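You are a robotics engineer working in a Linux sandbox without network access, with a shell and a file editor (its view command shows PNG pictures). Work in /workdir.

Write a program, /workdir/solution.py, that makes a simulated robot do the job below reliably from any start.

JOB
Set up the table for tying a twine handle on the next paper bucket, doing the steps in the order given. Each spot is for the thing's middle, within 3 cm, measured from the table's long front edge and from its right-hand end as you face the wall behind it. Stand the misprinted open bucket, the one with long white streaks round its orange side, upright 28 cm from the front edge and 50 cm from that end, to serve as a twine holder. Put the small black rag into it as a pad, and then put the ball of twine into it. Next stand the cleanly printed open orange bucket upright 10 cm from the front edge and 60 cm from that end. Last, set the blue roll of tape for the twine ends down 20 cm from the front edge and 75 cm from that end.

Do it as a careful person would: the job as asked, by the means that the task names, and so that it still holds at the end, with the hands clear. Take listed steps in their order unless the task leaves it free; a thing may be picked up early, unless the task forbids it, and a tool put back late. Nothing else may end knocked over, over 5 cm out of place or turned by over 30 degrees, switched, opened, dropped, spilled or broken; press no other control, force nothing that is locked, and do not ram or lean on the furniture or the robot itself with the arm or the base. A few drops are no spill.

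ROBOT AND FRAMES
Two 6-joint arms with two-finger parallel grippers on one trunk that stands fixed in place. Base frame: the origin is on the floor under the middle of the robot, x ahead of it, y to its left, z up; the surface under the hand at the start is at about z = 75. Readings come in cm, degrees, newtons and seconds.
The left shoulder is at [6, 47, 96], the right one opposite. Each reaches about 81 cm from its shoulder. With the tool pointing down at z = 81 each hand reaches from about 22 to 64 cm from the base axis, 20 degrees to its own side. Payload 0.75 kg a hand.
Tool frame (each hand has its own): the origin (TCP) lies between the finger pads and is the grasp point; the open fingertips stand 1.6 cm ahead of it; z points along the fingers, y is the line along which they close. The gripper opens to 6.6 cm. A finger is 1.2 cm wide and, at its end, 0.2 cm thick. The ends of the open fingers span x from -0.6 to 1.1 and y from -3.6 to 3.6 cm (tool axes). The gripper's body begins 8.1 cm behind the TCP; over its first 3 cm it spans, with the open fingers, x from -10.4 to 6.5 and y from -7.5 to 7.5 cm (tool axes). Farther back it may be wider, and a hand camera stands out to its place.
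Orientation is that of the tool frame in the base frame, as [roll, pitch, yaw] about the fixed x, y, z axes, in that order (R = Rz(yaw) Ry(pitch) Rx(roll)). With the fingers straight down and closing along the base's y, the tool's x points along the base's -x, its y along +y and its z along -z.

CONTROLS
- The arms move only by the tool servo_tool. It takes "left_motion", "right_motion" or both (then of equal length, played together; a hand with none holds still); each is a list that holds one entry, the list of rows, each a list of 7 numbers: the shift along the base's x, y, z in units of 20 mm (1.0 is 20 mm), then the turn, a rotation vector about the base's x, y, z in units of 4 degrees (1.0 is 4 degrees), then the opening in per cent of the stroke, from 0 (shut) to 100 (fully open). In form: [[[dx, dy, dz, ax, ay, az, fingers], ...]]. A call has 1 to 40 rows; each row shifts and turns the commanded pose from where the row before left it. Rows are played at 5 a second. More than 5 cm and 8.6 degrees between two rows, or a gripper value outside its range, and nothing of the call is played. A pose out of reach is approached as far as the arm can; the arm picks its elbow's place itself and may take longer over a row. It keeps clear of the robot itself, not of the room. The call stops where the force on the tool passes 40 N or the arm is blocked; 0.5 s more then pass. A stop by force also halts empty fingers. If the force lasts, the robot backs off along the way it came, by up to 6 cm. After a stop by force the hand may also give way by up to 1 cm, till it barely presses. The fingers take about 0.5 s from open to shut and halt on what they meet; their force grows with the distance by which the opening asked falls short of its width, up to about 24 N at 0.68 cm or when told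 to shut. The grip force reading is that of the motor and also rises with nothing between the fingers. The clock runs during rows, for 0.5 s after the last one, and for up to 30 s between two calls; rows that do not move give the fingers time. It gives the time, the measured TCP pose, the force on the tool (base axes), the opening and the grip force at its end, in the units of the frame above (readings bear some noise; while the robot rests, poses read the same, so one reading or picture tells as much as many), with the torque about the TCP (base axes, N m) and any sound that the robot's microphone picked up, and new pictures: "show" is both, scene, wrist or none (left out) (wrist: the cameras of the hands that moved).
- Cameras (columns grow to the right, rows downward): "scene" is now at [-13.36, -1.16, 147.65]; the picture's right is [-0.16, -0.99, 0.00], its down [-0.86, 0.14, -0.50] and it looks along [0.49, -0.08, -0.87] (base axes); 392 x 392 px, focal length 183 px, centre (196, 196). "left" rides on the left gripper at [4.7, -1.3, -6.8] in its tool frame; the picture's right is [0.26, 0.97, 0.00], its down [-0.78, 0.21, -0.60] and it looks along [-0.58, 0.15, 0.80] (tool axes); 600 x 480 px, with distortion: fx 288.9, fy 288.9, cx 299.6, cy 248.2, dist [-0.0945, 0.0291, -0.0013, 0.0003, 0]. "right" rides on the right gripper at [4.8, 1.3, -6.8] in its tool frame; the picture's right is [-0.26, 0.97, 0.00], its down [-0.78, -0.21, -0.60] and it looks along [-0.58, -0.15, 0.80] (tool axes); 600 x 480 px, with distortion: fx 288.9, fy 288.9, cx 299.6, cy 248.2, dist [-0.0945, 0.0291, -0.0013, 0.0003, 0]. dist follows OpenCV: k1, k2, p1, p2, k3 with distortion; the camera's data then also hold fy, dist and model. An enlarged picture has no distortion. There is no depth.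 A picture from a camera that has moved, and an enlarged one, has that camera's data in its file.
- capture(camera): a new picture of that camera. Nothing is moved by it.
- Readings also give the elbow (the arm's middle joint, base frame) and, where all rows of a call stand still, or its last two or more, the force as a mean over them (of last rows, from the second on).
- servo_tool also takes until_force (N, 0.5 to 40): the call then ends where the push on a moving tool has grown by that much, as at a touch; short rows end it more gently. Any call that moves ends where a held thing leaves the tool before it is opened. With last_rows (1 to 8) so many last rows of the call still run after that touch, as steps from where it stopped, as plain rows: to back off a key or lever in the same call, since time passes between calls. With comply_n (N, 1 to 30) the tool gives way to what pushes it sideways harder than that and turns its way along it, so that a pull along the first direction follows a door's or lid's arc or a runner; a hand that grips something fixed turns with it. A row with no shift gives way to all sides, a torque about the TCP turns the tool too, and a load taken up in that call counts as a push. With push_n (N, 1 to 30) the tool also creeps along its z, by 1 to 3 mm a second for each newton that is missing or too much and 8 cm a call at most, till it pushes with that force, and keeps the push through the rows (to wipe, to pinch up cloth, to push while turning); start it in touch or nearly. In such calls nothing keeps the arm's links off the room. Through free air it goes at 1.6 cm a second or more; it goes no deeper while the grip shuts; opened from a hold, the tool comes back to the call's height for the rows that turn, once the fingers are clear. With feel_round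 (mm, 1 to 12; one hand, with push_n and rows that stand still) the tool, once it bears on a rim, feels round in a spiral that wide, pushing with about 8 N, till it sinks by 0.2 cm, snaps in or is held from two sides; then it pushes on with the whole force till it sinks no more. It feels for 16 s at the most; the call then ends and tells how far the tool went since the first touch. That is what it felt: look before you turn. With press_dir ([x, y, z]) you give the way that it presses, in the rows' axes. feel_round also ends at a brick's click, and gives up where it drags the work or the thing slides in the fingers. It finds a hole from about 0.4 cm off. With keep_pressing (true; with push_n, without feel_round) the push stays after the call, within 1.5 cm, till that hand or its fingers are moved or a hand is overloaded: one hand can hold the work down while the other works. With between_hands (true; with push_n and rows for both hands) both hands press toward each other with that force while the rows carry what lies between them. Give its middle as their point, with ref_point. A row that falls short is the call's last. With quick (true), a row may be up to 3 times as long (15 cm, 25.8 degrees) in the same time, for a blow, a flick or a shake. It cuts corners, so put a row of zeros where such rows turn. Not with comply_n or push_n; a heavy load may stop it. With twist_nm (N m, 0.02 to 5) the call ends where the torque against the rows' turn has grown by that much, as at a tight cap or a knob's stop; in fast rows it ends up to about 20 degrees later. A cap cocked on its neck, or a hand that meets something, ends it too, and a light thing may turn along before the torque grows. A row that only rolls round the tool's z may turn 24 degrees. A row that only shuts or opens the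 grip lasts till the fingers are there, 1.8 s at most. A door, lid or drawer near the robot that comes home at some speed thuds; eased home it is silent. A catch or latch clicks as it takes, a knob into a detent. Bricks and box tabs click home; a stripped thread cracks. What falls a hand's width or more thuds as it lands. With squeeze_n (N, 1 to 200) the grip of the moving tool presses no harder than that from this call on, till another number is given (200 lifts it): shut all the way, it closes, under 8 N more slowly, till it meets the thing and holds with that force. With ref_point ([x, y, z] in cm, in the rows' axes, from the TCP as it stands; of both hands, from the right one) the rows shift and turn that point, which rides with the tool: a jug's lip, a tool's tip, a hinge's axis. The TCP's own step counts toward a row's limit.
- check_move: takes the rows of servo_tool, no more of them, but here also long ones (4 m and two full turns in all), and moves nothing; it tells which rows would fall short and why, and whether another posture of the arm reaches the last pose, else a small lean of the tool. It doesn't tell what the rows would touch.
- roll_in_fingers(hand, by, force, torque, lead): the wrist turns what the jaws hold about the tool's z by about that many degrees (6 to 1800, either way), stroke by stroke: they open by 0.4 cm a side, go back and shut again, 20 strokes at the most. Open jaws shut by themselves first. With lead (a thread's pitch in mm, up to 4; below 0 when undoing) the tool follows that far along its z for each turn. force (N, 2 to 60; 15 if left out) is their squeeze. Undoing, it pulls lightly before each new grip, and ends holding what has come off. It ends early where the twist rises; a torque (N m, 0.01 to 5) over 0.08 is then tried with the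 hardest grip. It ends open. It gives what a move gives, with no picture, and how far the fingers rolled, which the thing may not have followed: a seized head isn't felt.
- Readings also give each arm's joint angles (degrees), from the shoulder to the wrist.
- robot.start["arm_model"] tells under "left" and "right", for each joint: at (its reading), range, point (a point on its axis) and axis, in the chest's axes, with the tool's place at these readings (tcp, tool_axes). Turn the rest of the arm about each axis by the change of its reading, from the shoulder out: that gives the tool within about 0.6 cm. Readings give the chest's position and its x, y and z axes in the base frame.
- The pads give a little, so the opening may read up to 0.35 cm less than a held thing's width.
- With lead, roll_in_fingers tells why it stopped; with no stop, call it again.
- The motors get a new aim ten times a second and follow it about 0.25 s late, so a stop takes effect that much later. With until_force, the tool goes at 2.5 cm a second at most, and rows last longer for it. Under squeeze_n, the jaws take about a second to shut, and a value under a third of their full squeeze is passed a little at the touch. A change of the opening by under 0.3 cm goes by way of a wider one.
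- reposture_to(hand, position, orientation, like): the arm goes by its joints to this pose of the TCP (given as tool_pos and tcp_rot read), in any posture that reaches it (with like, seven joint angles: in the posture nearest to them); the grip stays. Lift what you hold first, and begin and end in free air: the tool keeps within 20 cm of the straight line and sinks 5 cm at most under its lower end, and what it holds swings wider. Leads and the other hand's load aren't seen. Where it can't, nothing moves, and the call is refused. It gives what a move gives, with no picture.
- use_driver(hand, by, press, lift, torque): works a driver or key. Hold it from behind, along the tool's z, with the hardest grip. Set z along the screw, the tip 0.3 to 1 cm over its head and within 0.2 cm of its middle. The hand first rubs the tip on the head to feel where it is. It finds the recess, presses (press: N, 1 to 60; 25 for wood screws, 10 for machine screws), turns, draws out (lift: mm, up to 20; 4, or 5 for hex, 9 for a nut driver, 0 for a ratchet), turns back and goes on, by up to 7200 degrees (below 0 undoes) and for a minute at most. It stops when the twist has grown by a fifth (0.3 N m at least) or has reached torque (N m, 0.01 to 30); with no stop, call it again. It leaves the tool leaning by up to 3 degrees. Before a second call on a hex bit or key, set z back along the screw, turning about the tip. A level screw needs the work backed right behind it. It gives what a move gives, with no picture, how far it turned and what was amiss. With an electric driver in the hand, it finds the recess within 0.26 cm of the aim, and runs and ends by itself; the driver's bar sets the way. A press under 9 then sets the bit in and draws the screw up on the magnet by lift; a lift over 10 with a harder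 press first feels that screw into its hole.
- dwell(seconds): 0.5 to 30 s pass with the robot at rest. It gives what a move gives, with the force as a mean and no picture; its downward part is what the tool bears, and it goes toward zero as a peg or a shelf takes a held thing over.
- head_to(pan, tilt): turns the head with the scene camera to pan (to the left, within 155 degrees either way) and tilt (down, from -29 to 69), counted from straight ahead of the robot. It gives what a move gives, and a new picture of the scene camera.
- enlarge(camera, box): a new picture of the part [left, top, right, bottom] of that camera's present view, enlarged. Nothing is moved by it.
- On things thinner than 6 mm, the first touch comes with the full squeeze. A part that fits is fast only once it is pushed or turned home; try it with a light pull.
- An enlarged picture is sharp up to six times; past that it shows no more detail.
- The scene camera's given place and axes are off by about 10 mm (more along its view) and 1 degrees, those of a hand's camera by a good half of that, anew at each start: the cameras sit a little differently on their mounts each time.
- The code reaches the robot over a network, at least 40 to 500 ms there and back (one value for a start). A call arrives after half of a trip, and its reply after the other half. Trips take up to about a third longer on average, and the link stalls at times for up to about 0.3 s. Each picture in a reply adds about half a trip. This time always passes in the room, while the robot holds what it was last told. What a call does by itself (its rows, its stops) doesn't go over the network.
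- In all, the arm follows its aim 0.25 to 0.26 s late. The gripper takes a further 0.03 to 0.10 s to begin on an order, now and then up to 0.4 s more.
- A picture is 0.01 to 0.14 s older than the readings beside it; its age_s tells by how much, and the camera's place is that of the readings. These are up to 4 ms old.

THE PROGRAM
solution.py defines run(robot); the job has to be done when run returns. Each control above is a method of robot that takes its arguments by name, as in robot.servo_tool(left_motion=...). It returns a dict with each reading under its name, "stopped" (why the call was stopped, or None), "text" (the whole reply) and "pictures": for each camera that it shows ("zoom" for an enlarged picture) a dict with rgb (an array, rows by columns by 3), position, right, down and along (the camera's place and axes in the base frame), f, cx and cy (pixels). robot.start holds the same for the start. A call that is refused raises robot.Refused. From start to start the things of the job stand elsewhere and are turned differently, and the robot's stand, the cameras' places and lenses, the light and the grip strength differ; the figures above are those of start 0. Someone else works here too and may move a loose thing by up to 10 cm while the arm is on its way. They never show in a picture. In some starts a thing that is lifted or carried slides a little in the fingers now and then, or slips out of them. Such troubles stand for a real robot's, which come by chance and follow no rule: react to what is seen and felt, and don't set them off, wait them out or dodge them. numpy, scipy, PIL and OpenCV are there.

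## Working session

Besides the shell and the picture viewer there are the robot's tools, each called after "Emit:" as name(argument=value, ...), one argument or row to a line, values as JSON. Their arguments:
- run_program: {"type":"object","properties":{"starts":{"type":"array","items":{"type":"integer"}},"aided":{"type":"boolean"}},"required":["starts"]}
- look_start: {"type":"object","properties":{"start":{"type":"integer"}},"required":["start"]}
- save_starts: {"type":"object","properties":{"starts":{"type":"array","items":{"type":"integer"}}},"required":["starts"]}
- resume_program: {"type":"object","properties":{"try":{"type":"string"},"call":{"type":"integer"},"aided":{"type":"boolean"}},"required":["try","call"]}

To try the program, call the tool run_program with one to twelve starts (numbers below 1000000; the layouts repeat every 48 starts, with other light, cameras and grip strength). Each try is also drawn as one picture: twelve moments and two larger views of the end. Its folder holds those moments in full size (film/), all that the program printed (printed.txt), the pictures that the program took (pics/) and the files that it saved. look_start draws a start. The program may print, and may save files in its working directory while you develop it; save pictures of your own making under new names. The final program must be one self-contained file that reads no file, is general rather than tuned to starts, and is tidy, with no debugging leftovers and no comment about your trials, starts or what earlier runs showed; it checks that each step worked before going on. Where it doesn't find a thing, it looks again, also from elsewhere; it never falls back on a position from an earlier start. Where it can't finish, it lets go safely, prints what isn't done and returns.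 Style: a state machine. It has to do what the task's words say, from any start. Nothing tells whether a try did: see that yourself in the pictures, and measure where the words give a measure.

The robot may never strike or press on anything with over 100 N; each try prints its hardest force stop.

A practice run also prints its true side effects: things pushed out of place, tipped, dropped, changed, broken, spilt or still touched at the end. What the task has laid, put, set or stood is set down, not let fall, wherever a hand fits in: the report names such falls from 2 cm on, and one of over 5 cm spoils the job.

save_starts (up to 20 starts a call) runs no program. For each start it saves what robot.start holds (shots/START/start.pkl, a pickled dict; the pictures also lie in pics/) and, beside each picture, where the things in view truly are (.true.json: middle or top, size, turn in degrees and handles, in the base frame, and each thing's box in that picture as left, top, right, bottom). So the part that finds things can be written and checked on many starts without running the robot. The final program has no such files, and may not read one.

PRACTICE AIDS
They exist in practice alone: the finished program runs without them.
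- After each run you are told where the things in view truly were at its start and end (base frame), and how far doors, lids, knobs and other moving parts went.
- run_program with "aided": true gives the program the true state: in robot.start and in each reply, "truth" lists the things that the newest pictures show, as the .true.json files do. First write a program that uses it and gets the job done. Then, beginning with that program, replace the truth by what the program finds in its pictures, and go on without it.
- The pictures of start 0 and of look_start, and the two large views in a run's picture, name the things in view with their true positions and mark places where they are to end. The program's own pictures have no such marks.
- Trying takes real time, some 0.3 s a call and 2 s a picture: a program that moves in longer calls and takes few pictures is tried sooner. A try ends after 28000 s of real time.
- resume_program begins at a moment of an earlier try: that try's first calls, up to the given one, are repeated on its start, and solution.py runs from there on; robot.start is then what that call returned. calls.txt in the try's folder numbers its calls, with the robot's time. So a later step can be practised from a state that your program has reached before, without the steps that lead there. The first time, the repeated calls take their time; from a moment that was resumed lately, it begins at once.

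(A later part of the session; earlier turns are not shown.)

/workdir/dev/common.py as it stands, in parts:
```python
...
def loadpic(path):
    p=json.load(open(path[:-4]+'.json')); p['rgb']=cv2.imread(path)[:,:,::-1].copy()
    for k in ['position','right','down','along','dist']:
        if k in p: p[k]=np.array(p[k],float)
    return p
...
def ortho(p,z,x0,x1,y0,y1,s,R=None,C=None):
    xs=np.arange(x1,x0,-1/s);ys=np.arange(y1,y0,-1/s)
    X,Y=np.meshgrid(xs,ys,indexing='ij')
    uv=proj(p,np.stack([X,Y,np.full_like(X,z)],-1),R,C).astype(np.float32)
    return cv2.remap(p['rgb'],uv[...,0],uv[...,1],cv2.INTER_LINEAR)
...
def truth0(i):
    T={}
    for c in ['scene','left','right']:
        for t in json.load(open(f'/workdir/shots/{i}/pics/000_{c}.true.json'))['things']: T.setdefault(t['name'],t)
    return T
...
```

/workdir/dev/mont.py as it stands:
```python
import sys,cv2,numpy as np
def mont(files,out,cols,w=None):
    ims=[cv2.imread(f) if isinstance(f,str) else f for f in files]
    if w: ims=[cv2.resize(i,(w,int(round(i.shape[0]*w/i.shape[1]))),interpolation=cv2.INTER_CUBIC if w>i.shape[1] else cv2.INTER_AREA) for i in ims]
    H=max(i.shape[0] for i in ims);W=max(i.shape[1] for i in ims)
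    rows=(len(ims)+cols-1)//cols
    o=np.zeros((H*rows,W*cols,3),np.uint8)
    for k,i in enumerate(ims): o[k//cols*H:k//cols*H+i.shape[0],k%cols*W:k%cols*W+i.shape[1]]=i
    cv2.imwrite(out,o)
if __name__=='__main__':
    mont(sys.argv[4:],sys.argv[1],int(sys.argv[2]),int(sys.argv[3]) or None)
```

View /workdir/dev/m1.png

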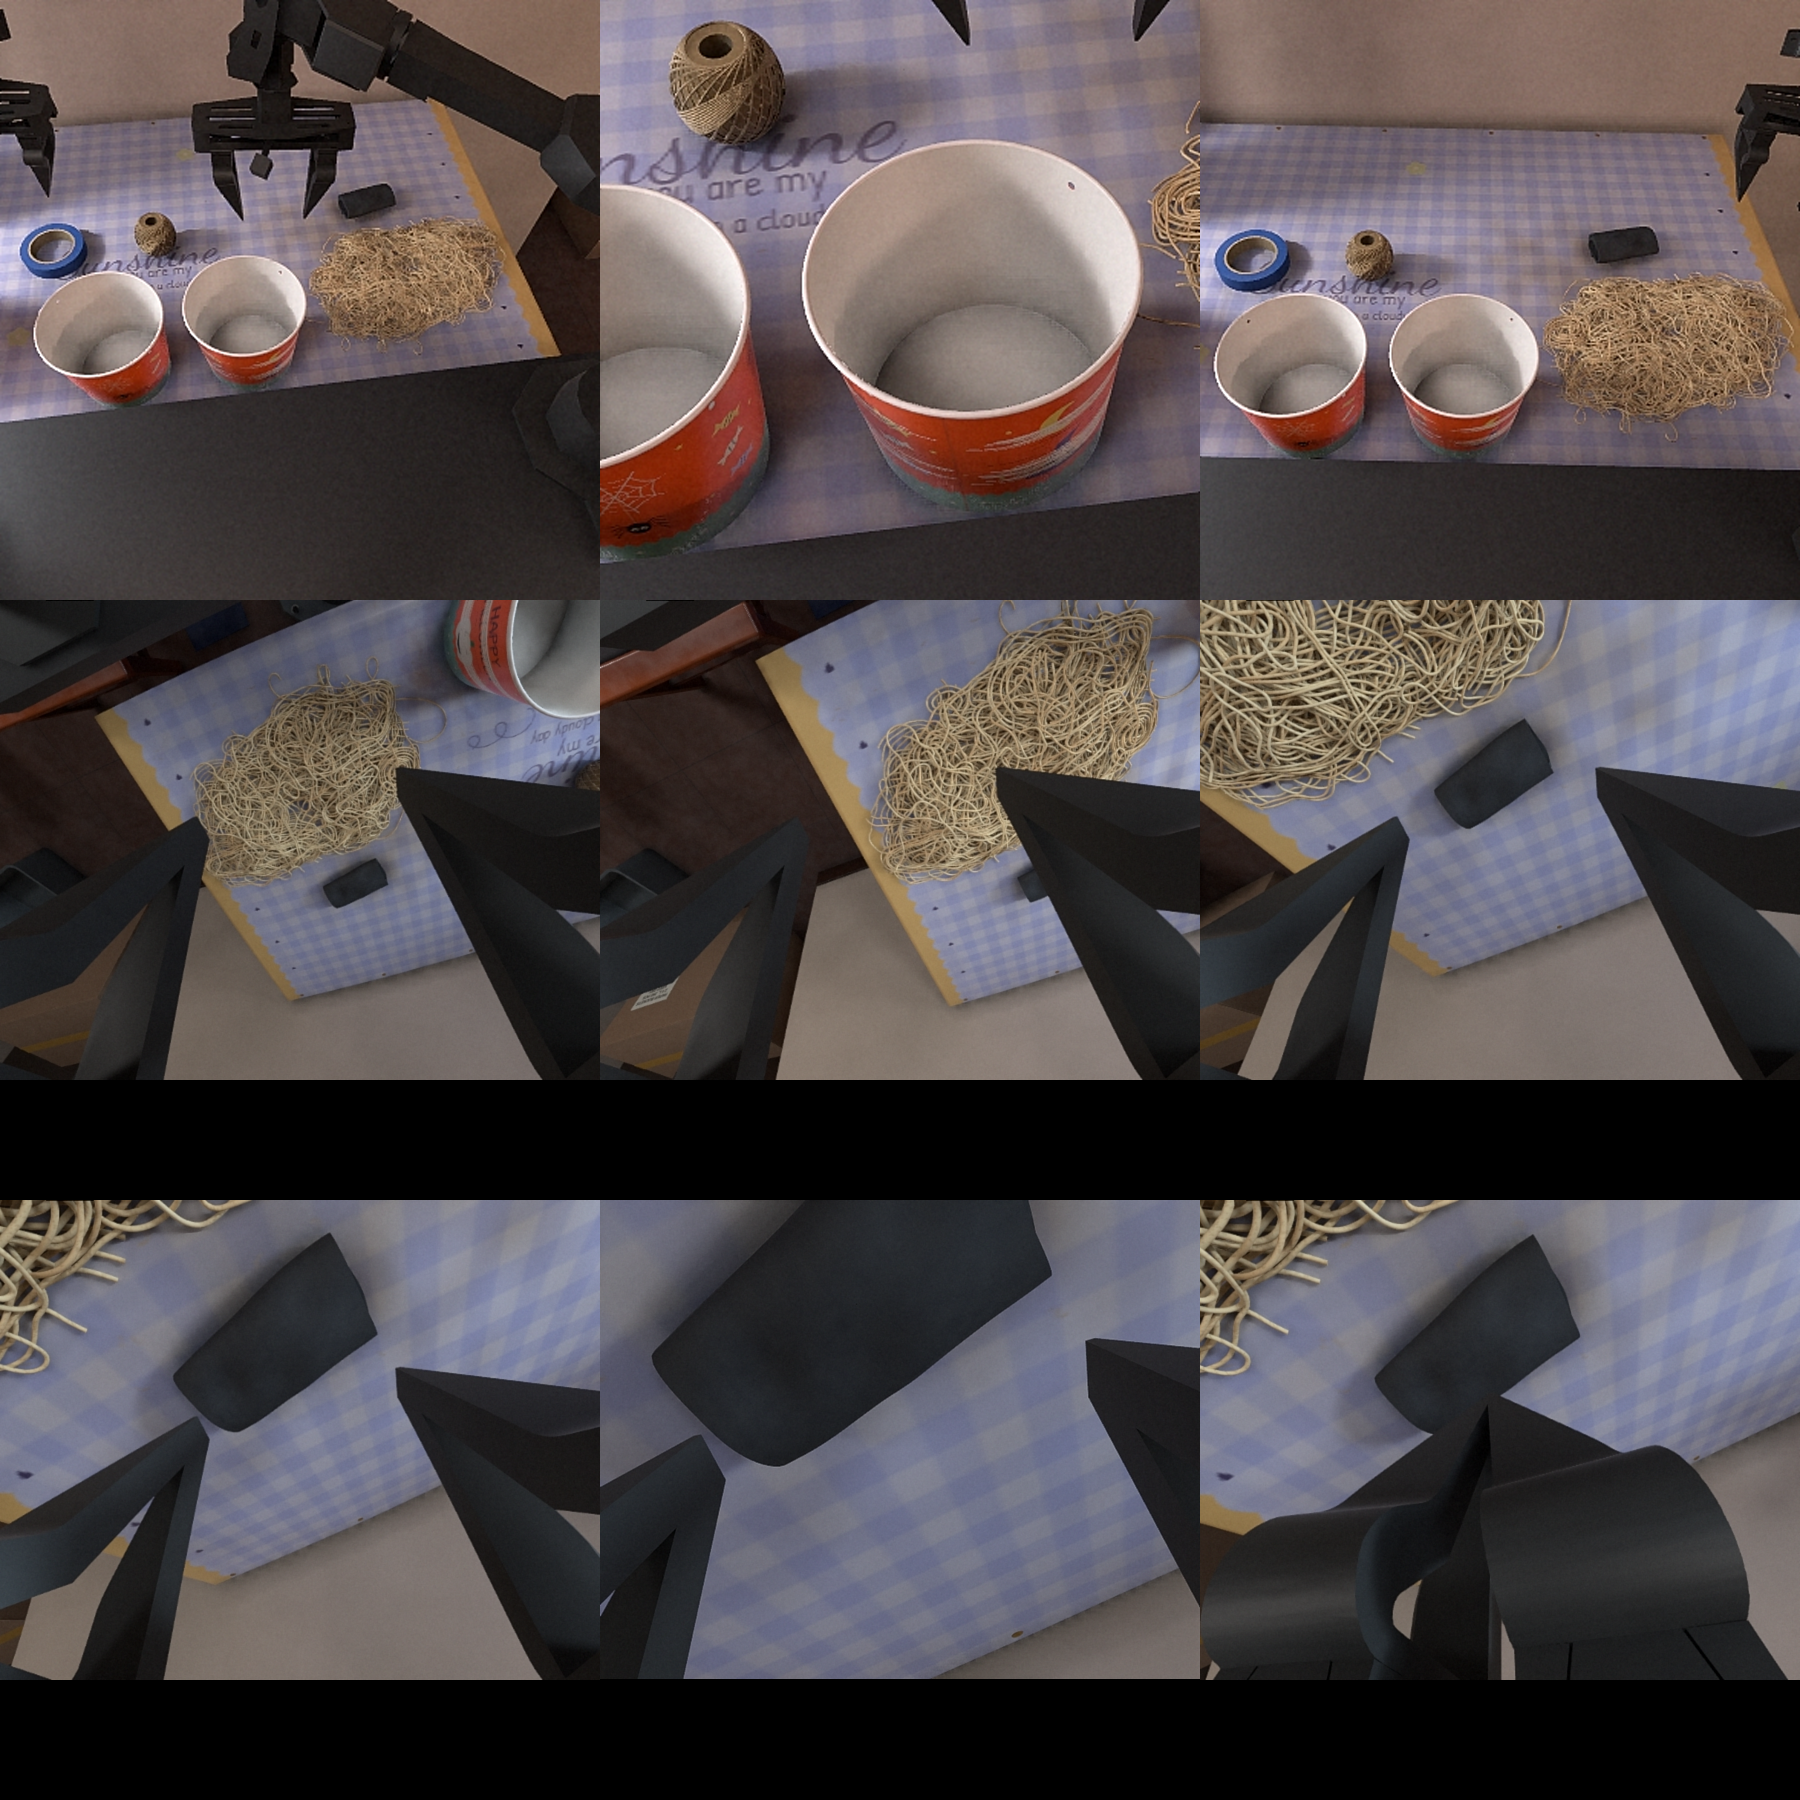

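View /workdir/dev/m2.png

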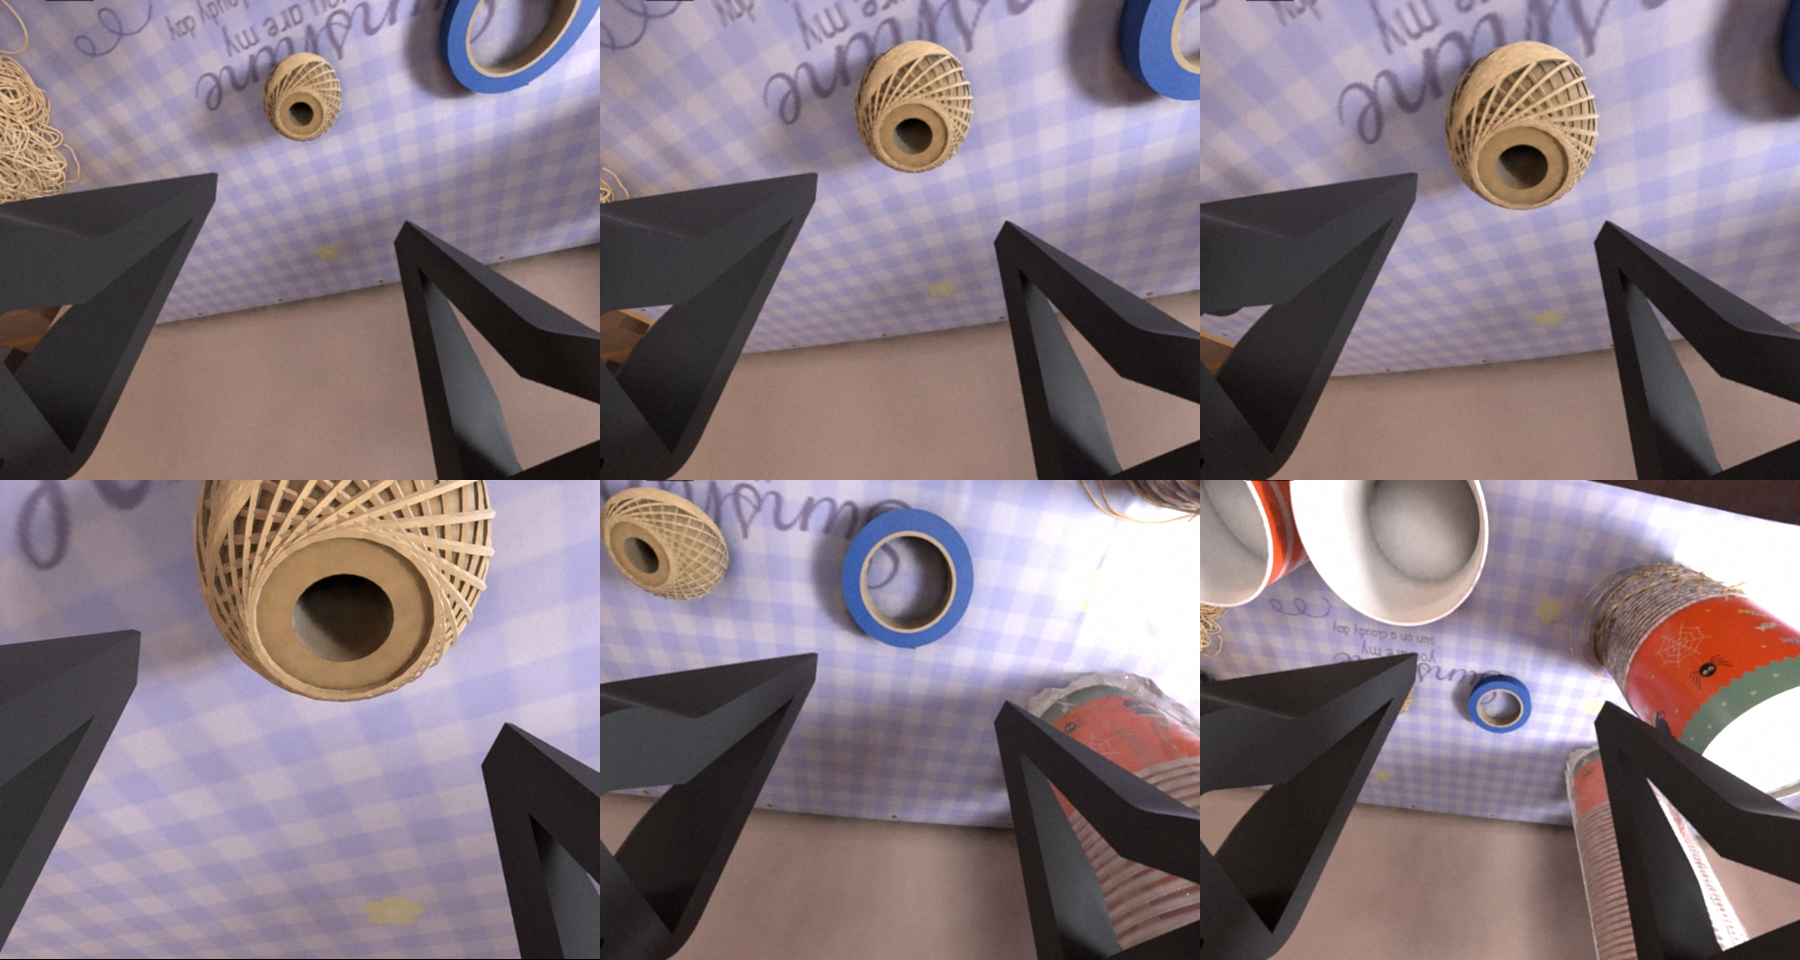

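```bash
cd /workdir/dev; cat > t2.py <<'E'
from common import *
d='/workdir/runs/004_start0/pics/'
ims=[]
for f in ['025_zoom','001_zoom','004_right','023_left']:
    p=loadpic(d+f+'.png')
    o=ortho(p,75,15,97,-58,62,7)
    ims.append(o[:,:,::-1].copy())
    l=np.log(cv2.GaussianBlur(o.astype(np.float32),(0,0),1)+5); c=l[...,2]-l[...,0]
    c=c-cv2.GaussianBlur(c,(0,0),20)
    ims.append(cv2.cvtColor(np.clip(128+c*800,0,255).astype(np.uint8),cv2.COLOR_GRAY2BGR))
mont(ims,'m1.png',2)
E
python3 t2.py
```

```text
(no output)
```

View /workdir/dev/m1.png

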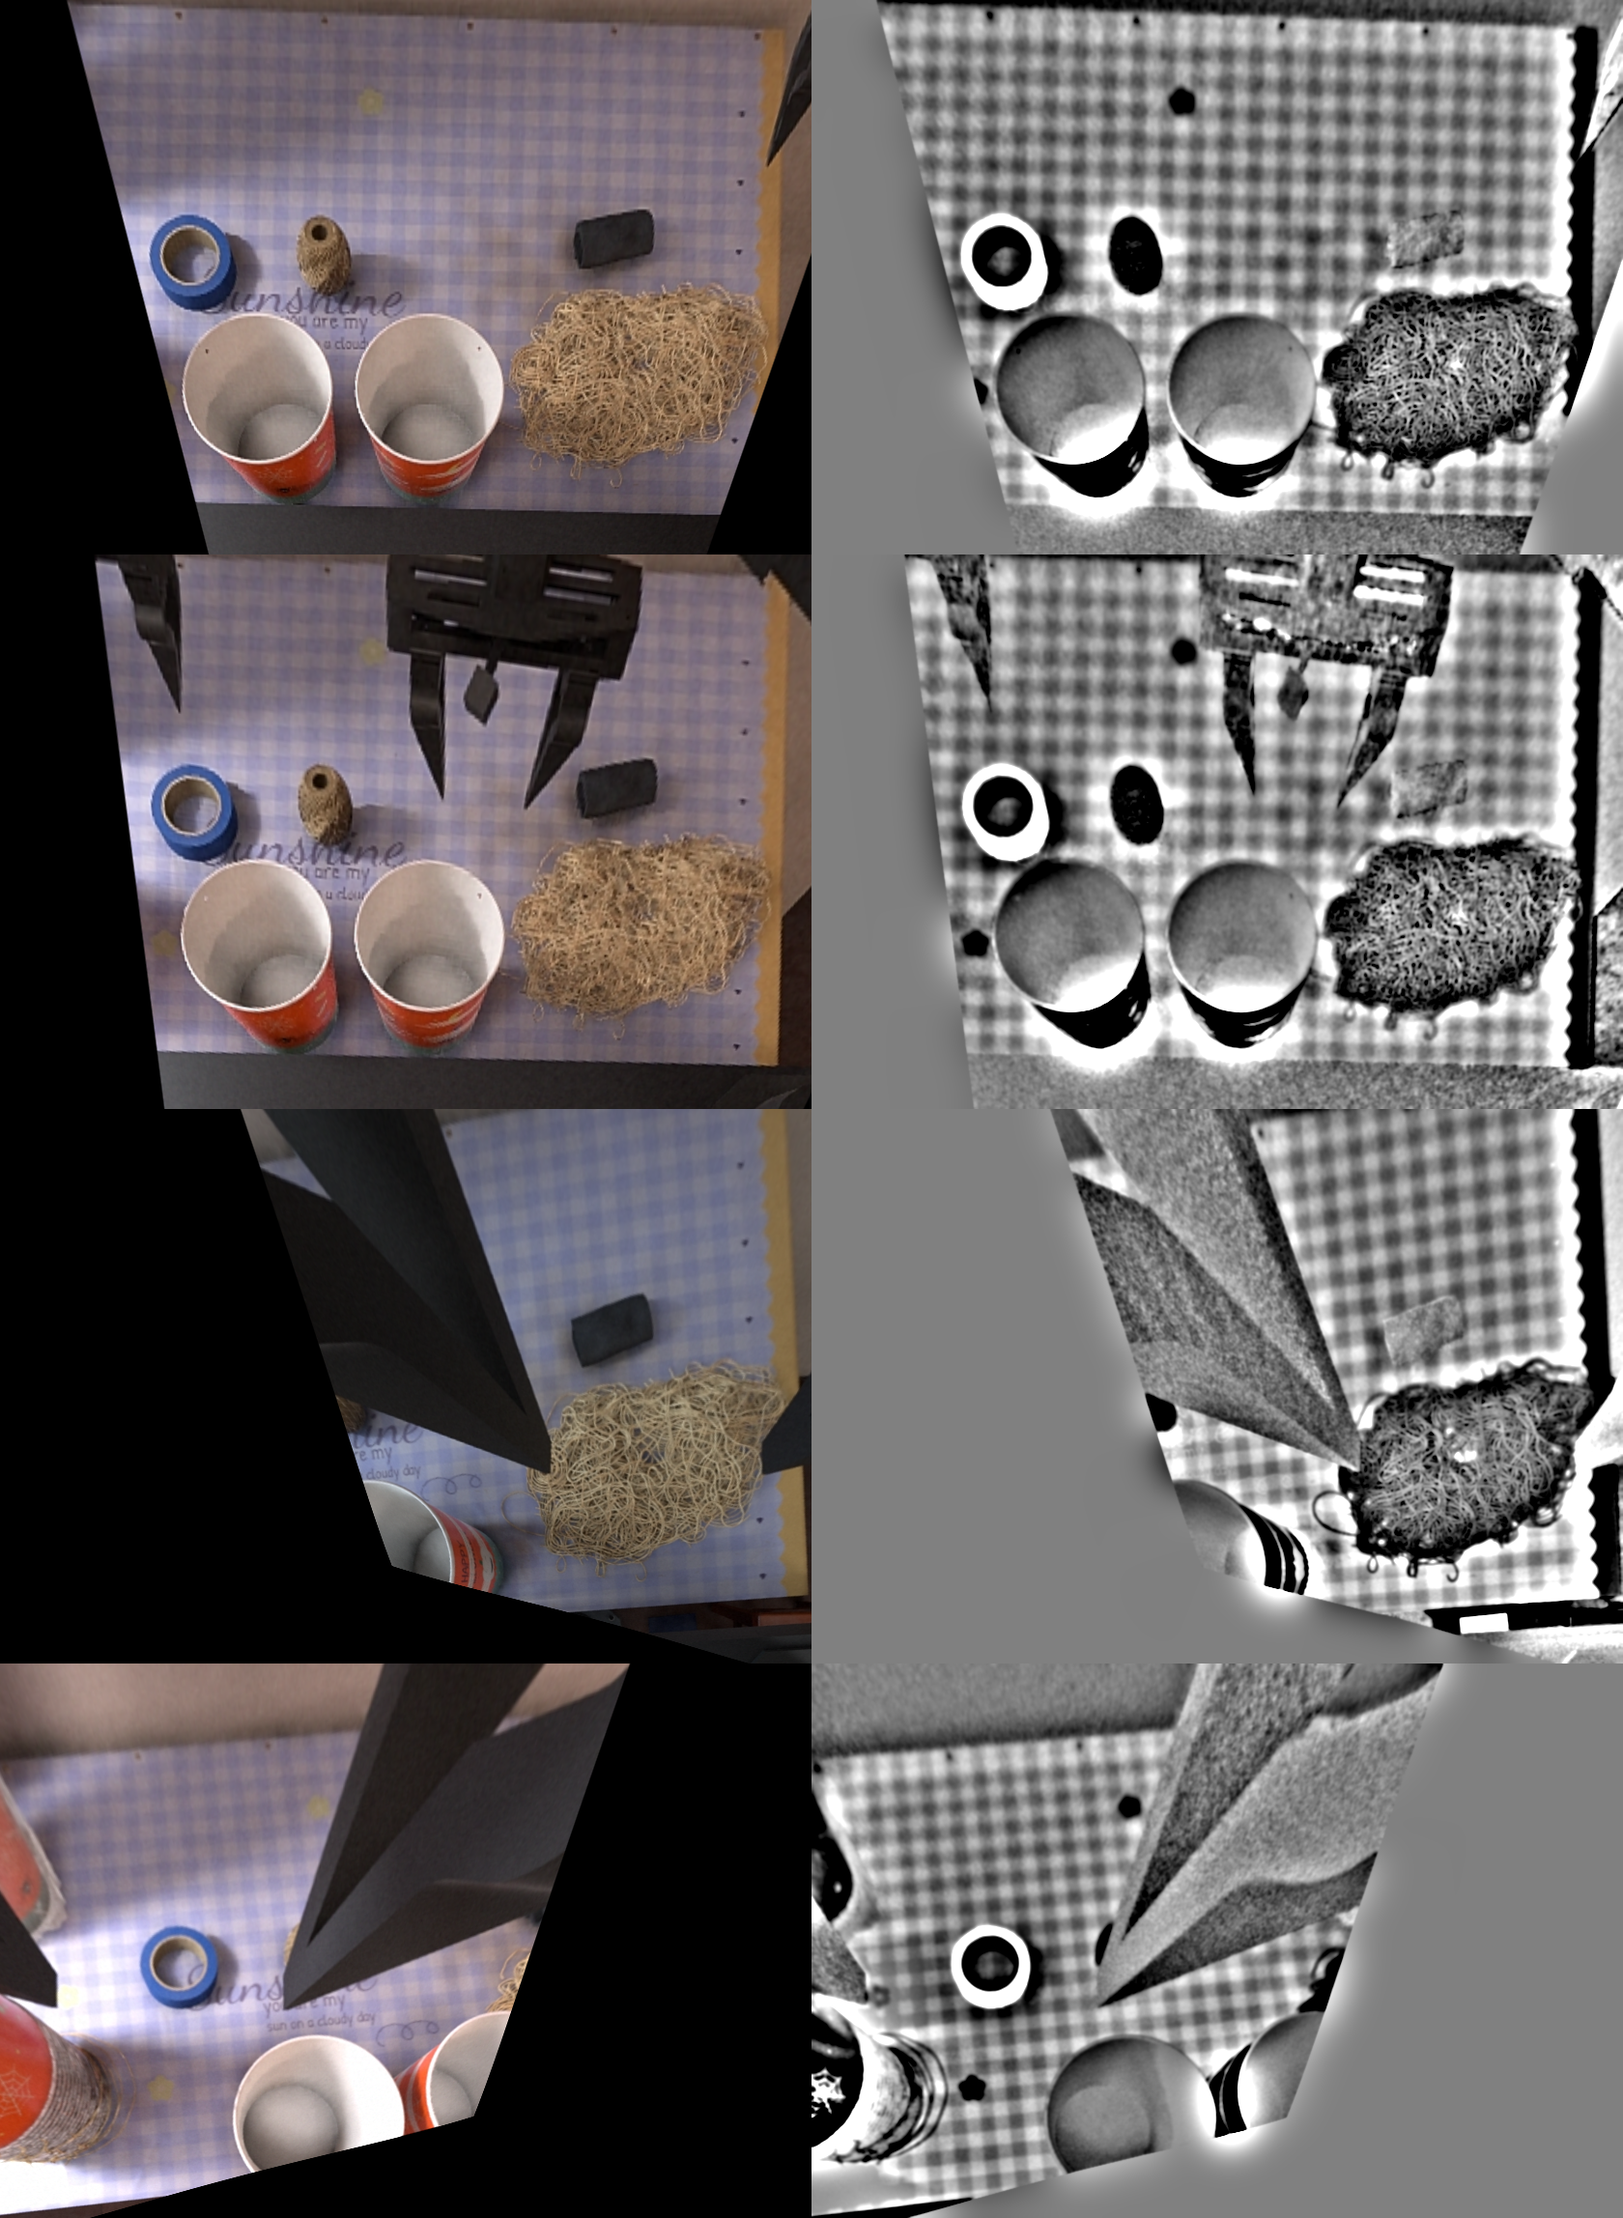

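```bash
cd /workdir/dev; cat > cloth.py <<'E'
from common import *
TZ=75.0
class View:
    def __init__(s,p):
        s.rgb=p['rgb']; s.R=np.array([p['right'],p['down'],p['along']],float)
        u,_,vt=np.linalg.svd(s.R); s.R=u@vt
        s.C=np.array(p['position'],float); s.R0=s.R.copy(); s.C0=s.C.copy()
        s.f=np.array([p['f'],p.get('fy',p['f'])]); s.c=np.array([p['cx'],p['cy']])-0.5
        s.dist=np.array(p.get('dist',np.zeros(5)),float)
    def project(s,X):
        c=(np.asarray(X,float)-s.C)@s.R.T
        z=np.maximum(c[...,2],1e-3)
        x,y=c[...,0]/z,c[...,1]/z
        k1,k2,p1,p2,k3=s.dist; r2=np.minimum(x*x+y*y,2.5); k=1+r2*(k1+r2*(k2+r2*k3))
        return np.stack([x*k+2*p1*x*y+p2*(r2+2*x*x), y*k+p1*(r2+2*y*y)+2*p2*x*y],-1)*s.f+s.c
    def rays(s,uv):
        uv=np.asarray(uv,float)
        K=np.array([[s.f[0],0,s.c[0]],[0,s.f[1],s.c[1]],[0,0,1]])
        n=cv2.undistortPointsIter(uv.reshape(-1,1,2),K,s.dist,None,None,(3,20,1e-6)).reshape(-1,2)
        d=np.c_[n,np.ones(len(n))]@s.R
        return (d/np.linalg.norm(d,axis=1,keepdims=True)).reshape(uv.shape[:-1]+(3,))
    def at(s,uv,z):
        d=s.rays(uv); return s.C+d*((z-s.C[2])/d[...,2:])
    def sample(s,img,X):
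        uv=s.project(X).astype(np.float32)
        return cv2.remap(img,uv[...,0],uv[...,1],cv2.INTER_LINEAR)
def blur(a,s): return cv2.GaussianBlur(a,(0,0),s)
def cloth_signal(rgb):
    f=blur(rgb.astype(np.float32),1.0)
    l=np.log(f+4)
    return l,f
def fit_cloth(v,P=3.6,dbg=None):
    l,f=cloth_signal(v.rgb)
    c=l[...,2]-l[...,0]; m=l[...,1]-(l[...,0]+l[...,2])/2
    br=f.mean(2)
    ok=((br>38)&(f.max(2)<250)&(c>-0.22)&(c<0.6)).astype(np.float32)
    ok=cv2.erode(ok,np.ones((5,5),np.uint8),borderValue=0)
    img=np.dstack([c*ok,ok])
    k=2*np.pi/P; step=P/8
    h=v.C[2]-TZ
    xs=np.arange(15,100,step); ys=np.arange(-65,65,step)
    X,Y=np.meshgrid(xs,ys,indexing='ij'); G=np.stack([X,Y,np.full_like(X,TZ)],-1)
    for it in range(10):
        o=v.sample(img,G); w=(o[...,1]>0.99).astype(np.float32)
        D=G-v.C; dist=np.linalg.norm(D,axis=-1)
        w*= (v.f[0]*P*(-D[...,2])/dist**2>5)
        a=o[...,0]
        mean=blur(a*w,5)/(blur(w,5)+1e-3)
        a=np.clip(a-mean,-.15,.15)*w
        sg=5 if it<5 else 7
        en=np.sqrt(blur(a*a,sg)*blur(w,sg))+1e-3
        Z=[]
        for A in (X,Y):
            Z.append((blur((a*np.cos(k*A)).astype(np.float32),sg)-1j*blur((a*np.sin(k*A)).astype(np.float32),sg))/en)
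        q=np.minimum(abs(Z[0]),abs(Z[1]))
        good=np.clip((q-0.2)/0.15,0,1)*w*(blur(w,sg)>0.6)
        # displacement of the ground point per rotation (3) and lift (1)
        dx,dy,dz=D[...,0],D[...,1],D[...,2]
        J=[np.stack([-dx*dy/dz, dz+dx*dx/dz, -dy, -dx/dz],-1), np.stack([-dz-dy*dy/dz, dx*dy/dz, dx, -dy/dz],-1)]
        rows=[];rhs=[];ws=[]
        if it<6:
            n=4
            for Zi,Ji in zip(Z,J):
                for sa,sb in (((slice(n,None,2),slice(None,None,2)),(slice(None,-n,2),slice(None,None,2))),((slice(None,None,2),slice(n,None,2)),(slice(None,None,2),slice(None,-n,2)))):
                    ww=good[sa]*good[sb]; sel=ww>0
                    rows.append((Ji[sa]-Ji[sb])[sel]); rhs.append(np.angle(Zi[sa]*np.conj(Zi[sb]))[sel]/k); ws.append(ww[sel])
        else:
            sel=good>0; sel[1::2]=False; sel[:,1::2]=False
            ph=[np.angle((Zi*good).sum()) for Zi in Z]
            for i,(Zi,Ji) in enumerate(zip(Z,J)):
                e=np.zeros((sel.sum(),2)); e[:,i]=1
                rows.append(np.c_[Ji[sel],e]); rhs.append(np.angle(Zi[sel]*np.exp(-1j*ph[i]))/k); ws.append(good[sel])
        A=np.vstack(rows);b=np.concatenate(rhs);w0=np.concatenate(ws)
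        if len(b)<50: return None
        x=np.zeros(A.shape[1]); 
        for j in range(5):
            r=b-A@x; s=max(1.5*np.median(abs(r)),0.01); ww=w0/(1+(r/s/2)**2)
            H=A.T@(A*ww[:,None]); x=np.linalg.solve(H+1e-6*np.eye(len(x)),A.T@(b*ww))
        v.R=v.R@Rot.from_rotvec(x[:3]).as_matrix().T; v.C=v.C+[0,0,x[3]]
        if dbg: print(it,np.degrees(x[:3]).round(2),x[3:].round(2),round(s,3),len(b))
    v.phase=np.array(ph)/k+x[4:]; v.area=good.sum()*step**2; v.res=s
    v.dbg=(a,good)
    return v
def err(v): return Rot.from_matrix(v.R.T@v.R0).as_rotvec(degrees=True)
if __name__=='__main__':
    import time
    d='/workdir/runs/004_start0/pics/'
    for f in sorted(glob.glob(d+'*.png')):
        v=View(loadpic(f)); t=time.time(); r=fit_cloth(v)
        if r is None: print(f[-14:],None); continue
        print(f[-14:],err(v).round(2),'h',(v.C0[2]-TZ).round(1),'dz',(v.C-v.C0)[2].round(2),'ph',v.phase.round(2),'area',round(v.area),'res',round(v.res,3),round(time.time()-t,2))
E
python3 cloth.py
```

```text
s/000_left.png [-1.21 -3.13 -6.59] h 39.8 dz -5.93 ph [-1.45  1.43] area 1547 res 0.025 0.43
/000_right.png [ 2.21  4.1  -3.74] h 39.7 dz -5.68 ph [ 0.5  -1.65] area 1282 res 0.018 0.33
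/000_scene.png [-0.31  0.49  1.28] h 72.6 dz -11.73 ph [-1.02  0.48] area 209 res 0.055 0.4
s/001_zoom.png [-0.5   0.5   1.14] h 72.6 dz -11.73 ph [-1.03  0.81] area 1501 res 0.023 0.3
s/002_zoom.png [0.44 0.64 1.63] h 72.6 dz -11.42 ph [-1.02 -0.7 ] area 264 res 0.03 0.38
s/003_left.png [-1.19 -3.13 -6.59] h 39.8 dz -5.94 ph [-1.44  1.42] area 1528 res 0.024 0.77
/004_right.png [ 3.98  2.76 -4.55] h 40.0 dz -5.85 ph [-0.12 -1.28] area 879 res 0.026 0.65
/005_right.png [ 3.98  2.78 -4.56] h 40.0 dz -5.84 ph [-0.1  -1.28] area 933 res 0.025 0.69
/007_right.png [ 4.74  0.42 -5.69] h 32.3 dz -4.87 ph [0.06 1.29] area 460 res 0.021 0.64
/008_right.png [ 4.94  2.13 -5.83] h 25.6 dz -3.54 ph [ 0.59 -1.8 ] area 802 res 0.016 0.72
/010_right.png [ 5.11  2.11 -6.82] h 14.9 dz -1.86 ph [0.07 1.67] area 582 res 0.02 0.76
s/011_zoom.png [ 5.07  2.05 -7.  ] h 14.9 dz -1.89 ph [0.08 1.76] area 329 res 0.012 0.58
/012_right.png [ 5.16  2.1  -6.87] h 14.7 dz -1.83 ph [0.06 1.68] area 438 res 0.023 0.61
/013_right.png [ 5.16  2.1  -6.73] h 14.7 dz -1.82 ph [0.08 1.62] area 506 res 0.029 0.42
/015_right.png [ 4.55  1.67 -5.02] h 36.5 dz -5.32 ph [-1.52 -0.56] area 782 res 0.021 0.37
s/016_left.png [ 0.24 -3.41 -6.68] h 31.6 dz -4.7 ph [ 0.04 -1.5 ] area 1640 res 0.017 0.37
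/016_scene.png [-0.49  0.39  1.16] h 72.6 dz -11.75 ph [-1.2   0.79] area 259 res 0.046 0.32
s/017_left.png [ 0.27 -3.52 -7.02] h 21.8 dz -3.23 ph [-0.33 -1.21] area 1268 res 0.016 0.36
s/018_left.png [ 0.13 -3.44 -7.21] h 17.4 dz -2.55 ph [-0.49 -1.04] area 1063 res 0.02 0.36
s/019_zoom.png [ 0.14 -3.4  -7.27] h 17.4 dz -2.54 ph [-0.46 -1.02] area 477 res 0.013 0.29
s/020_left.png [-1.52 -6.02 -6.23] h 31.7 dz -3.47 ph [-0.27 -1.31] area 1530 res 0.015 0.31
s/022_left.png [ 0.07 -3.06 -6.87] h 28.9 dz -4.28 ph [-0.8   0.28] area 786 res 0.026 0.29
s/023_left.png [-0.95 -3.2  -6.37] h 44.2 dz -6.62 ph [-0.66  0.4 ] area 1283 res 0.026 0.35
/023_scene.png [-0.36  0.5   1.21] h 72.6 dz -11.72 ph [-1.01  0.58] area 254 res 0.043 0.41
/024_scene.png [-0.64  0.41  1.14] h 73.8 dz -11.87 ph [-0.99  0.53] area 356 res 0.054 0.54
s/025_zoom.png [-0.72  0.41  1.04] h 73.8 dz -11.83 ph [-1.03  0.72] area 2356 res 0.024 0.44
```

```bash
cd /workdir/dev; sed -i 's/def fit_cloth(v,P=3.6/def fit_cloth(v,P=4.2/' cloth.py; python3 cloth.py; cat > t3.py <<'E'
from cloth import *
for i in range(32):
    o=f'{i:2d} '
    T=truth0(i); c=T['work table']['centre']; corner=np.array([c[0]-36.05,c[1]-119.6])
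    for cam in ['left','right','scene']:
        v=View(loadpic(f'/workdir/shots/{i}/pics/000_{cam}.png')); r=fit_cloth(v)
        if r is None: o+=' none'; continue
        # cloth crest position relative to the corner
        rel=((-v.phase-corner)+2.1)%4.2-2.1
        o+=f"| {err(v).round(1)} dz {(v.C-v.C0)[2]:5.2f} rel {rel.round(2)} A{v.area:5.0f} r{v.res:.3f} "
    print(o)
E
python3 t3.py
```

```text
s/000_left.png [-1.21 -3.13 -6.6 ] h 39.8 dz -0.29 ph [-0.81  1.02] area 2106 res 0.028 0.36
/000_right.png [ 2.22  4.1  -3.74] h 39.7 dz -0.01 ph [0.32 1.48] area 1748 res 0.021 0.31
/000_scene.png [-0.39  0.42  1.23] h 72.6 dz -1.6 ph [0.64 0.52] area 276 res 0.075 0.38
s/001_zoom.png [-0.49  0.5   1.14] h 72.6 dz -1.58 ph [0.76 0.73] area 2018 res 0.026 0.36
s/002_zoom.png [0.42 0.7  1.67] h 72.6 dz -1.1 ph [ 0.82 -1.02] area 359 res 0.034 0.22
s/003_left.png [-1.2  -3.12 -6.6 ] h 39.8 dz -0.29 ph [-0.81  1.02] area 2080 res 0.026 0.35
/004_right.png [ 4.    2.78 -4.53] h 40.0 dz -0.15 ph [-0.07 -2.09] area 1192 res 0.028 0.26
/005_right.png [ 3.99  2.79 -4.55] h 40.0 dz -0.15 ph [-0.06 -2.07] area 1261 res 0.028 0.44
/007_right.png [ 4.75  0.47 -5.69] h 32.3 dz -0.22 ph [ 0.06 -1.61] area 624 res 0.026 0.58
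/008_right.png [ 4.93  2.14 -5.84] h 25.6 dz 0.14 ph [-0.    1.74] area 1090 res 0.018 0.37
/010_right.png [ 5.13  2.05 -6.78] h 14.9 dz 0.29 ph [0.05 1.52] area 801 res 0.022 0.22
s/011_zoom.png [ 5.09  2.01 -6.92] h 14.9 dz 0.27 ph [0.04 1.62] area 450 res 0.014 0.22
/012_right.png [ 5.14  2.05 -6.94] h 14.7 dz 0.32 ph [0.01 1.57] area 599 res 0.029 0.22
/013_right.png [ 5.15  2.03 -6.76] h 14.7 dz 0.31 ph [0.04 1.5 ] area 685 res 0.044 0.22
/015_right.png [ 4.55  1.68 -5.03] h 36.5 dz -0.13 ph [-0.07 -2.08] area 1060 res 0.023 0.5
s/016_left.png [ 0.24 -3.41 -6.69] h 31.6 dz -0.21 ph [-0.89  1.19] area 2240 res 0.021 0.3
/016_scene.png [-0.57  0.31  1.1 ] h 72.6 dz -1.65 ph [0.46 0.9 ] area 373 res 0.058 0.25
s/017_left.png [ 0.27 -3.51 -7.02] h 21.8 dz -0.12 ph [-0.94  1.22] area 1733 res 0.02 0.27
s/018_left.png [ 0.15 -3.46 -7.18] h 17.4 dz -0.08 ph [-0.99  1.25] area 1443 res 0.023 0.27
s/019_zoom.png [ 0.19 -3.56 -7.13] h 17.4 dz -0.13 ph [-1.04  1.21] area 658 res 0.016 0.27
s/020_left.png [-1.52 -5.99 -6.23] h 31.7 dz 1.23 ph [-0.66  0.95] area 2084 res 0.016 0.27
s/022_left.png [ 0.06 -3.07 -6.88] h 28.9 dz -0.17 ph [-1.01  1.17] area 1075 res 0.03 0.29
s/023_left.png [-0.94 -3.2  -6.37] h 44.2 dz -0.35 ph [-0.68  1.  ] area 1752 res 0.029 0.33
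/023_scene.png [-0.35  0.44  1.21] h 72.6 dz -1.6 ph [0.66 0.46] area 337 res 0.054 0.22
/024_scene.png [-0.81  0.23  1.02] h 73.8 dz -1.7 ph [0.71 0.96] area 445 res 0.067 0.2
s/025_zoom.png [-0.71  0.4   1.05] h 73.8 dz -1.52 ph [0.94 0.81] area 3134 res 0.028 0.32
 0 | [-1.2 -3.1 -6.6] dz -0.29 rel [1.46 1.78] A 2106 r0.028 | [ 2.2  4.1 -3.7] dz -0.01 rel [0.33 1.32] A 1748 r0.021 | [-0.4  0.4  1.2] dz -1.60 rel [ 0.01 -1.92] A  276 r0.075 
 1 | [-0.8  2.2 -0.4] dz -0.37 rel [0.59 1.59] A 1169 r0.030 | [-3.2  2.5  3.9] dz -1.01 rel [-0.3  -1.75] A 2251 r0.027 | [-1.  -0.4  0.3] dz -1.63 rel [-0.91  1.15] A  486 r0.074 
 2 | [ 4.2 -2.   0.7] dz -0.18 rel [ 1.45 -1.6 ] A 1224 r0.023 | [ 0.8  1.8 -2.1] dz -0.77 rel [0.46 1.6 ] A 1542 r0.019 | [0.5 0.2 0.1] dz -0.84 rel [0.24 2.06] A  235 r0.044 
 3 | [1.7 3.  1.5] dz -0.29 rel [0.16 0.51] A 1946 r0.018 | [-1.2 -0.2 -1.7] dz -1.05 rel [0.   1.12] A 2057 r0.018 | [-0.7  1.9  0.3] dz  1.43 rel [-1.85 -2.02] A  125 r0.014 
 4 | [-0.2 -0.4  0.5] dz  1.25 rel [1.68 1.82] A 1465 r0.025 | [-5.3 -0.4 -0.2] dz -1.78 rel [-0.66  1.39] A 2023 r0.027 | [-0.2  0.3  0.1] dz -0.86 rel [1.24 1.52] A  315 r0.044 
 5 | [1.6 0.8 3.8] dz -1.47 rel [-0.7  -1.95] A 1808 r0.027 | [ 1.5 -1.4 -5.8] dz -0.40 rel [1.82 0.07] A 1770 r0.020 | [-1.2 -0.6 -0.6] dz  0.03 rel [1.87 2.09] A  124 r0.077 
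 6 | [-1.9  3.8 -0.6] dz  0.72 rel [0.72 0.8 ] A 2047 r0.024 | [ 1.1 -0.8 -0.8] dz -0.97 rel [0.23 1.51] A 2292 r0.022 | [ 0.9 -0.8  0.3] dz -0.64 rel [-1.25  1.86] A  273 r0.031 
 7 | [-0.1 -0.4 -0.2] dz  0.33 rel [1.51 1.79] A 1341 r0.026 | [ 0.1  0.2 -0.9] dz -0.66 rel [0.62 0.82] A 1670 r0.019 | [-0.4  0.7 -0.2] dz -1.70 rel [-0.98  0.73] A  376 r0.058 
 8 | [-0.9  0.4  2.3] dz -0.08 rel [0.9  1.27] A 1896 r0.029 | [-0.5 -0.1 -0.4] dz -0.76 rel [0.18 0.93] A 2234 r0.017 | [-0.1 -0.5  0.9] dz -2.95 rel [-0.03 -2.08] A  509 r0.059 
 9 | [ 2.3 -3.  -3.9] dz -0.69 rel [1.04 1.74] A 1927 r0.035 | [-1.3  0.3  0.7] dz -0.24 rel [0.42 1.51] A 2048 r0.021 | [-0.9  0.7 -0.9] dz  0.06 rel [-0.56  0.43] A  296 r0.051 
10 | [1.5 0.8 1.3] dz -0.99 rel [-0.96  0.72] A  602 r0.018 | [-0.9 -0.3 -1.9] dz -1.32 rel [0.04 0.52] A 1674 r0.017 | [-3.  -1.2 -2.3] dz  1.22 rel [-1.52  1.12] A  178 r0.033 
11 | [-0.6  0.  -2.4] dz -0.34 rel [1.04 1.39] A 1720 r0.025 | [ 0.9  0.4 -1.9] dz -0.19 rel [1.29 0.72] A 2017 r0.018 | [0.3 0.1 0.4] dz  0.77 rel [1.42 1.5 ] A  125 r0.027 
12 | [0.3 0.  0.1] dz -1.16 rel [0.76 1.88] A 1616 r0.041 | [ 0.8 -3.6  1.9] dz -1.64 rel [0.24 0.73] A 2372 r0.020 | [ 0.2  2.1 -0.1] dz -0.36 rel [1.87 1.61] A  154 r0.051 
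13 | [-0.4  1.1 -3.8] dz  0.76 rel [-0.08  1.1 ] A 1786 r0.031 | [-1.   3.3 -1.1] dz  0.16 rel [0.74 1.5 ] A 1948 r0.025 | [-0.   0.4 -0.4] dz -1.04 rel [0.45 1.42] A  587 r0.047 
14 | [-0.2  5.3  2.9] dz  0.15 rel [0.53 0.69] A 1799 r0.020 | [ 0.2 -0.5 -1.1] dz -1.22 rel [0.31 1.62] A 2146 r0.015 | [0.6 0.1 0. ] dz -0.23 rel [ 1.7  -0.19] A  482 r0.049 
15 | [2.4 0.3 0.4] dz -0.58 rel [0.37 1.82] A 1508 r0.035 | [-0.5 -1.1 -0.7] dz -0.84 rel [0.52 0.66] A 2139 r0.023 | [ 0.4  0.9 -0.3] dz  1.05 rel [-1.57  1.39] A  183 r0.045 
16 | [ 1.8 -0.1 -1.8] dz  0.24 rel [1.18 1.61] A 1890 r0.027 | [-0.6  3.2 -3.4] dz -1.71 rel [-0.06 -1.85] A 2159 r0.017 | [-0.3  0.6 -0.2] dz  2.39 rel [-0.52  1.14] A  308 r0.035 
17 | [0.3 1.5 1. ] dz -0.98 rel [-0.18  0.45] A 2148 r0.018 | [1.3 1.9 4.2] dz -0.65 rel [ 1.02 -1.77] A 2050 r0.022 | [ 0.3  2.4 -1.2] dz  1.19 rel [-1.52  0.74] A  123 r0.015 
18 | [-3.6 -0.6  2.3] dz -0.25 rel [1.25 1.85] A 1953 r0.027 | [-1.   0.4 -2. ] dz -0.24 rel [0.96 1.68] A 1984 r0.024 | [-0.3  3.   1.1] dz  1.30 rel [1.22 0.19] A  100 r0.039 
19 | [-1.4 -1.7 -2.9] dz -0.28 rel [1.21 1.1 ] A 2002 r0.018 | [0.7 1.6 0.5] dz -0.98 rel [0.57 1.59] A 2218 r0.021 | [-0.9  2.3  0.8] dz  0.70 rel [0.85 1.23] A  200 r0.029 
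20 | [-1.   3.  -4.9] dz  0.13 rel [0.18 0.79] A 2085 r0.022 | [0.9 1.3 2.8] dz -0.94 rel [0.21 2.06] A 2191 r0.018 | [-0.5  0.3 -0.1] dz -0.96 rel [0.29 0.73] A  176 r0.034 
21 | [-0.3  2.4 -2.3] dz  0.13 rel [0.93 0.73] A 2086 r0.024 | [-2.9 -0.3  0.6] dz -0.83 rel [0.62 1.42] A 1970 r0.025 | [0.4 1.1 0.4] dz -1.94 rel [-0.51  0.94] A  405 r0.048 
22 | [ 0.9 -1.  -0.1] dz -1.61 rel [0.36 1.43] A 2050 r0.028 | [-1.7 -2.2 -2.2] dz -0.63 rel [0.28 0.62] A 2140 r0.027 | [ 0.5 -0.6 -0.4] dz -2.35 rel [-0.46  1.08] A  159 r0.036 
23 | [-1.5  0.5 -5.9] dz -0.37 rel [1.13 0.99] A 1849 r0.021 | [-3.   1.2  1.6] dz -0.82 rel [0.26 1.39] A 2052 r0.038 | [-0.3  2.2 -0.3] dz  1.65 rel [2.   1.52] A  456 r0.096 
24 | [ 0.2 -3.7 -0.9] dz -1.06 rel [ 1.44 -2.04] A 2014 r0.022 | [-2.  -0.9  0.7] dz -0.50 rel [0.88 0.87] A 1881 r0.025 | [ 0.1 -0.8 -0. ] dz -0.45 rel [-2.06  1.86] A  467 r0.057 
25 | [ 2.2 -2.4  0.4] dz -1.21 rel [0.43 1.67] A 1939 r0.024  none| [ 1.3  1.6 -0.2] dz  2.00 rel [-0.72  1.03] A  165 r0.020 
26 | [-1.8  0.1  0.6] dz -0.09 rel [1.54 1.59] A 2112 r0.018 | [1.4 0.3 0.8] dz -0.19 rel [1.06 1.64] A 2058 r0.019 | [0.  0.5 0.3] dz -1.36 rel [-0.72  0.81] A  534 r0.043 
27 | [ 0.8 -2.5  3.4] dz -1.34 rel [1.29 1.87] A 1919 r0.038 | [ 0.3  1.5 -2.5] dz  0.87 rel [1.   0.05] A 1648 r0.029 | [-0.5  1.2  0.4] dz  0.25 rel [-0.18  0.74] A  354 r0.033 
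28 | [ 2.4 -1.4  2.8] dz -0.26 rel [ 1.01 -2.08] A 1922 r0.023 | [-0.  -1.6 -1.3] dz  0.13 rel [1.42 0.4 ] A 1937 r0.023 | [-0.4 -2.9 -1.9] dz -2.84 rel [0.14 0.89] A  230 r0.098 
29 | [-0.8 -0.2  2.5] dz  0.33 rel [1.66 2.06] A 1903 r0.025 | [ 2.3 -2.   0. ] dz -0.50 rel [1.54 0.49] A 1957 r0.018 | [-0.8 -0.6  0.5] dz -0.97 rel [0.49 1.7 ] A  393 r0.056 
30 | [1.  0.4 1.7] dz -0.08 rel [0.75 1.64] A 1837 r0.028 | [-1.6  1.4 -1.5] dz -0.09 rel [1.05 0.77] A 1799 r0.027 | [ 0.8 -0.1  1.5] dz -1.80 rel [-2.08 -0.2 ] A  121 r0.024 
31 | [ 0.2  0.1 -1.9] dz -0.42 rel [0.7  0.77] A 2084 r0.019 | [0.5 1.8 1.1] dz -0.03 rel [0.25 2.07] A 2123 r0.015 | [-0.4 -0.4  0.8] dz -0.39 rel [-0.53  1.35] A  374 r0.057 
```

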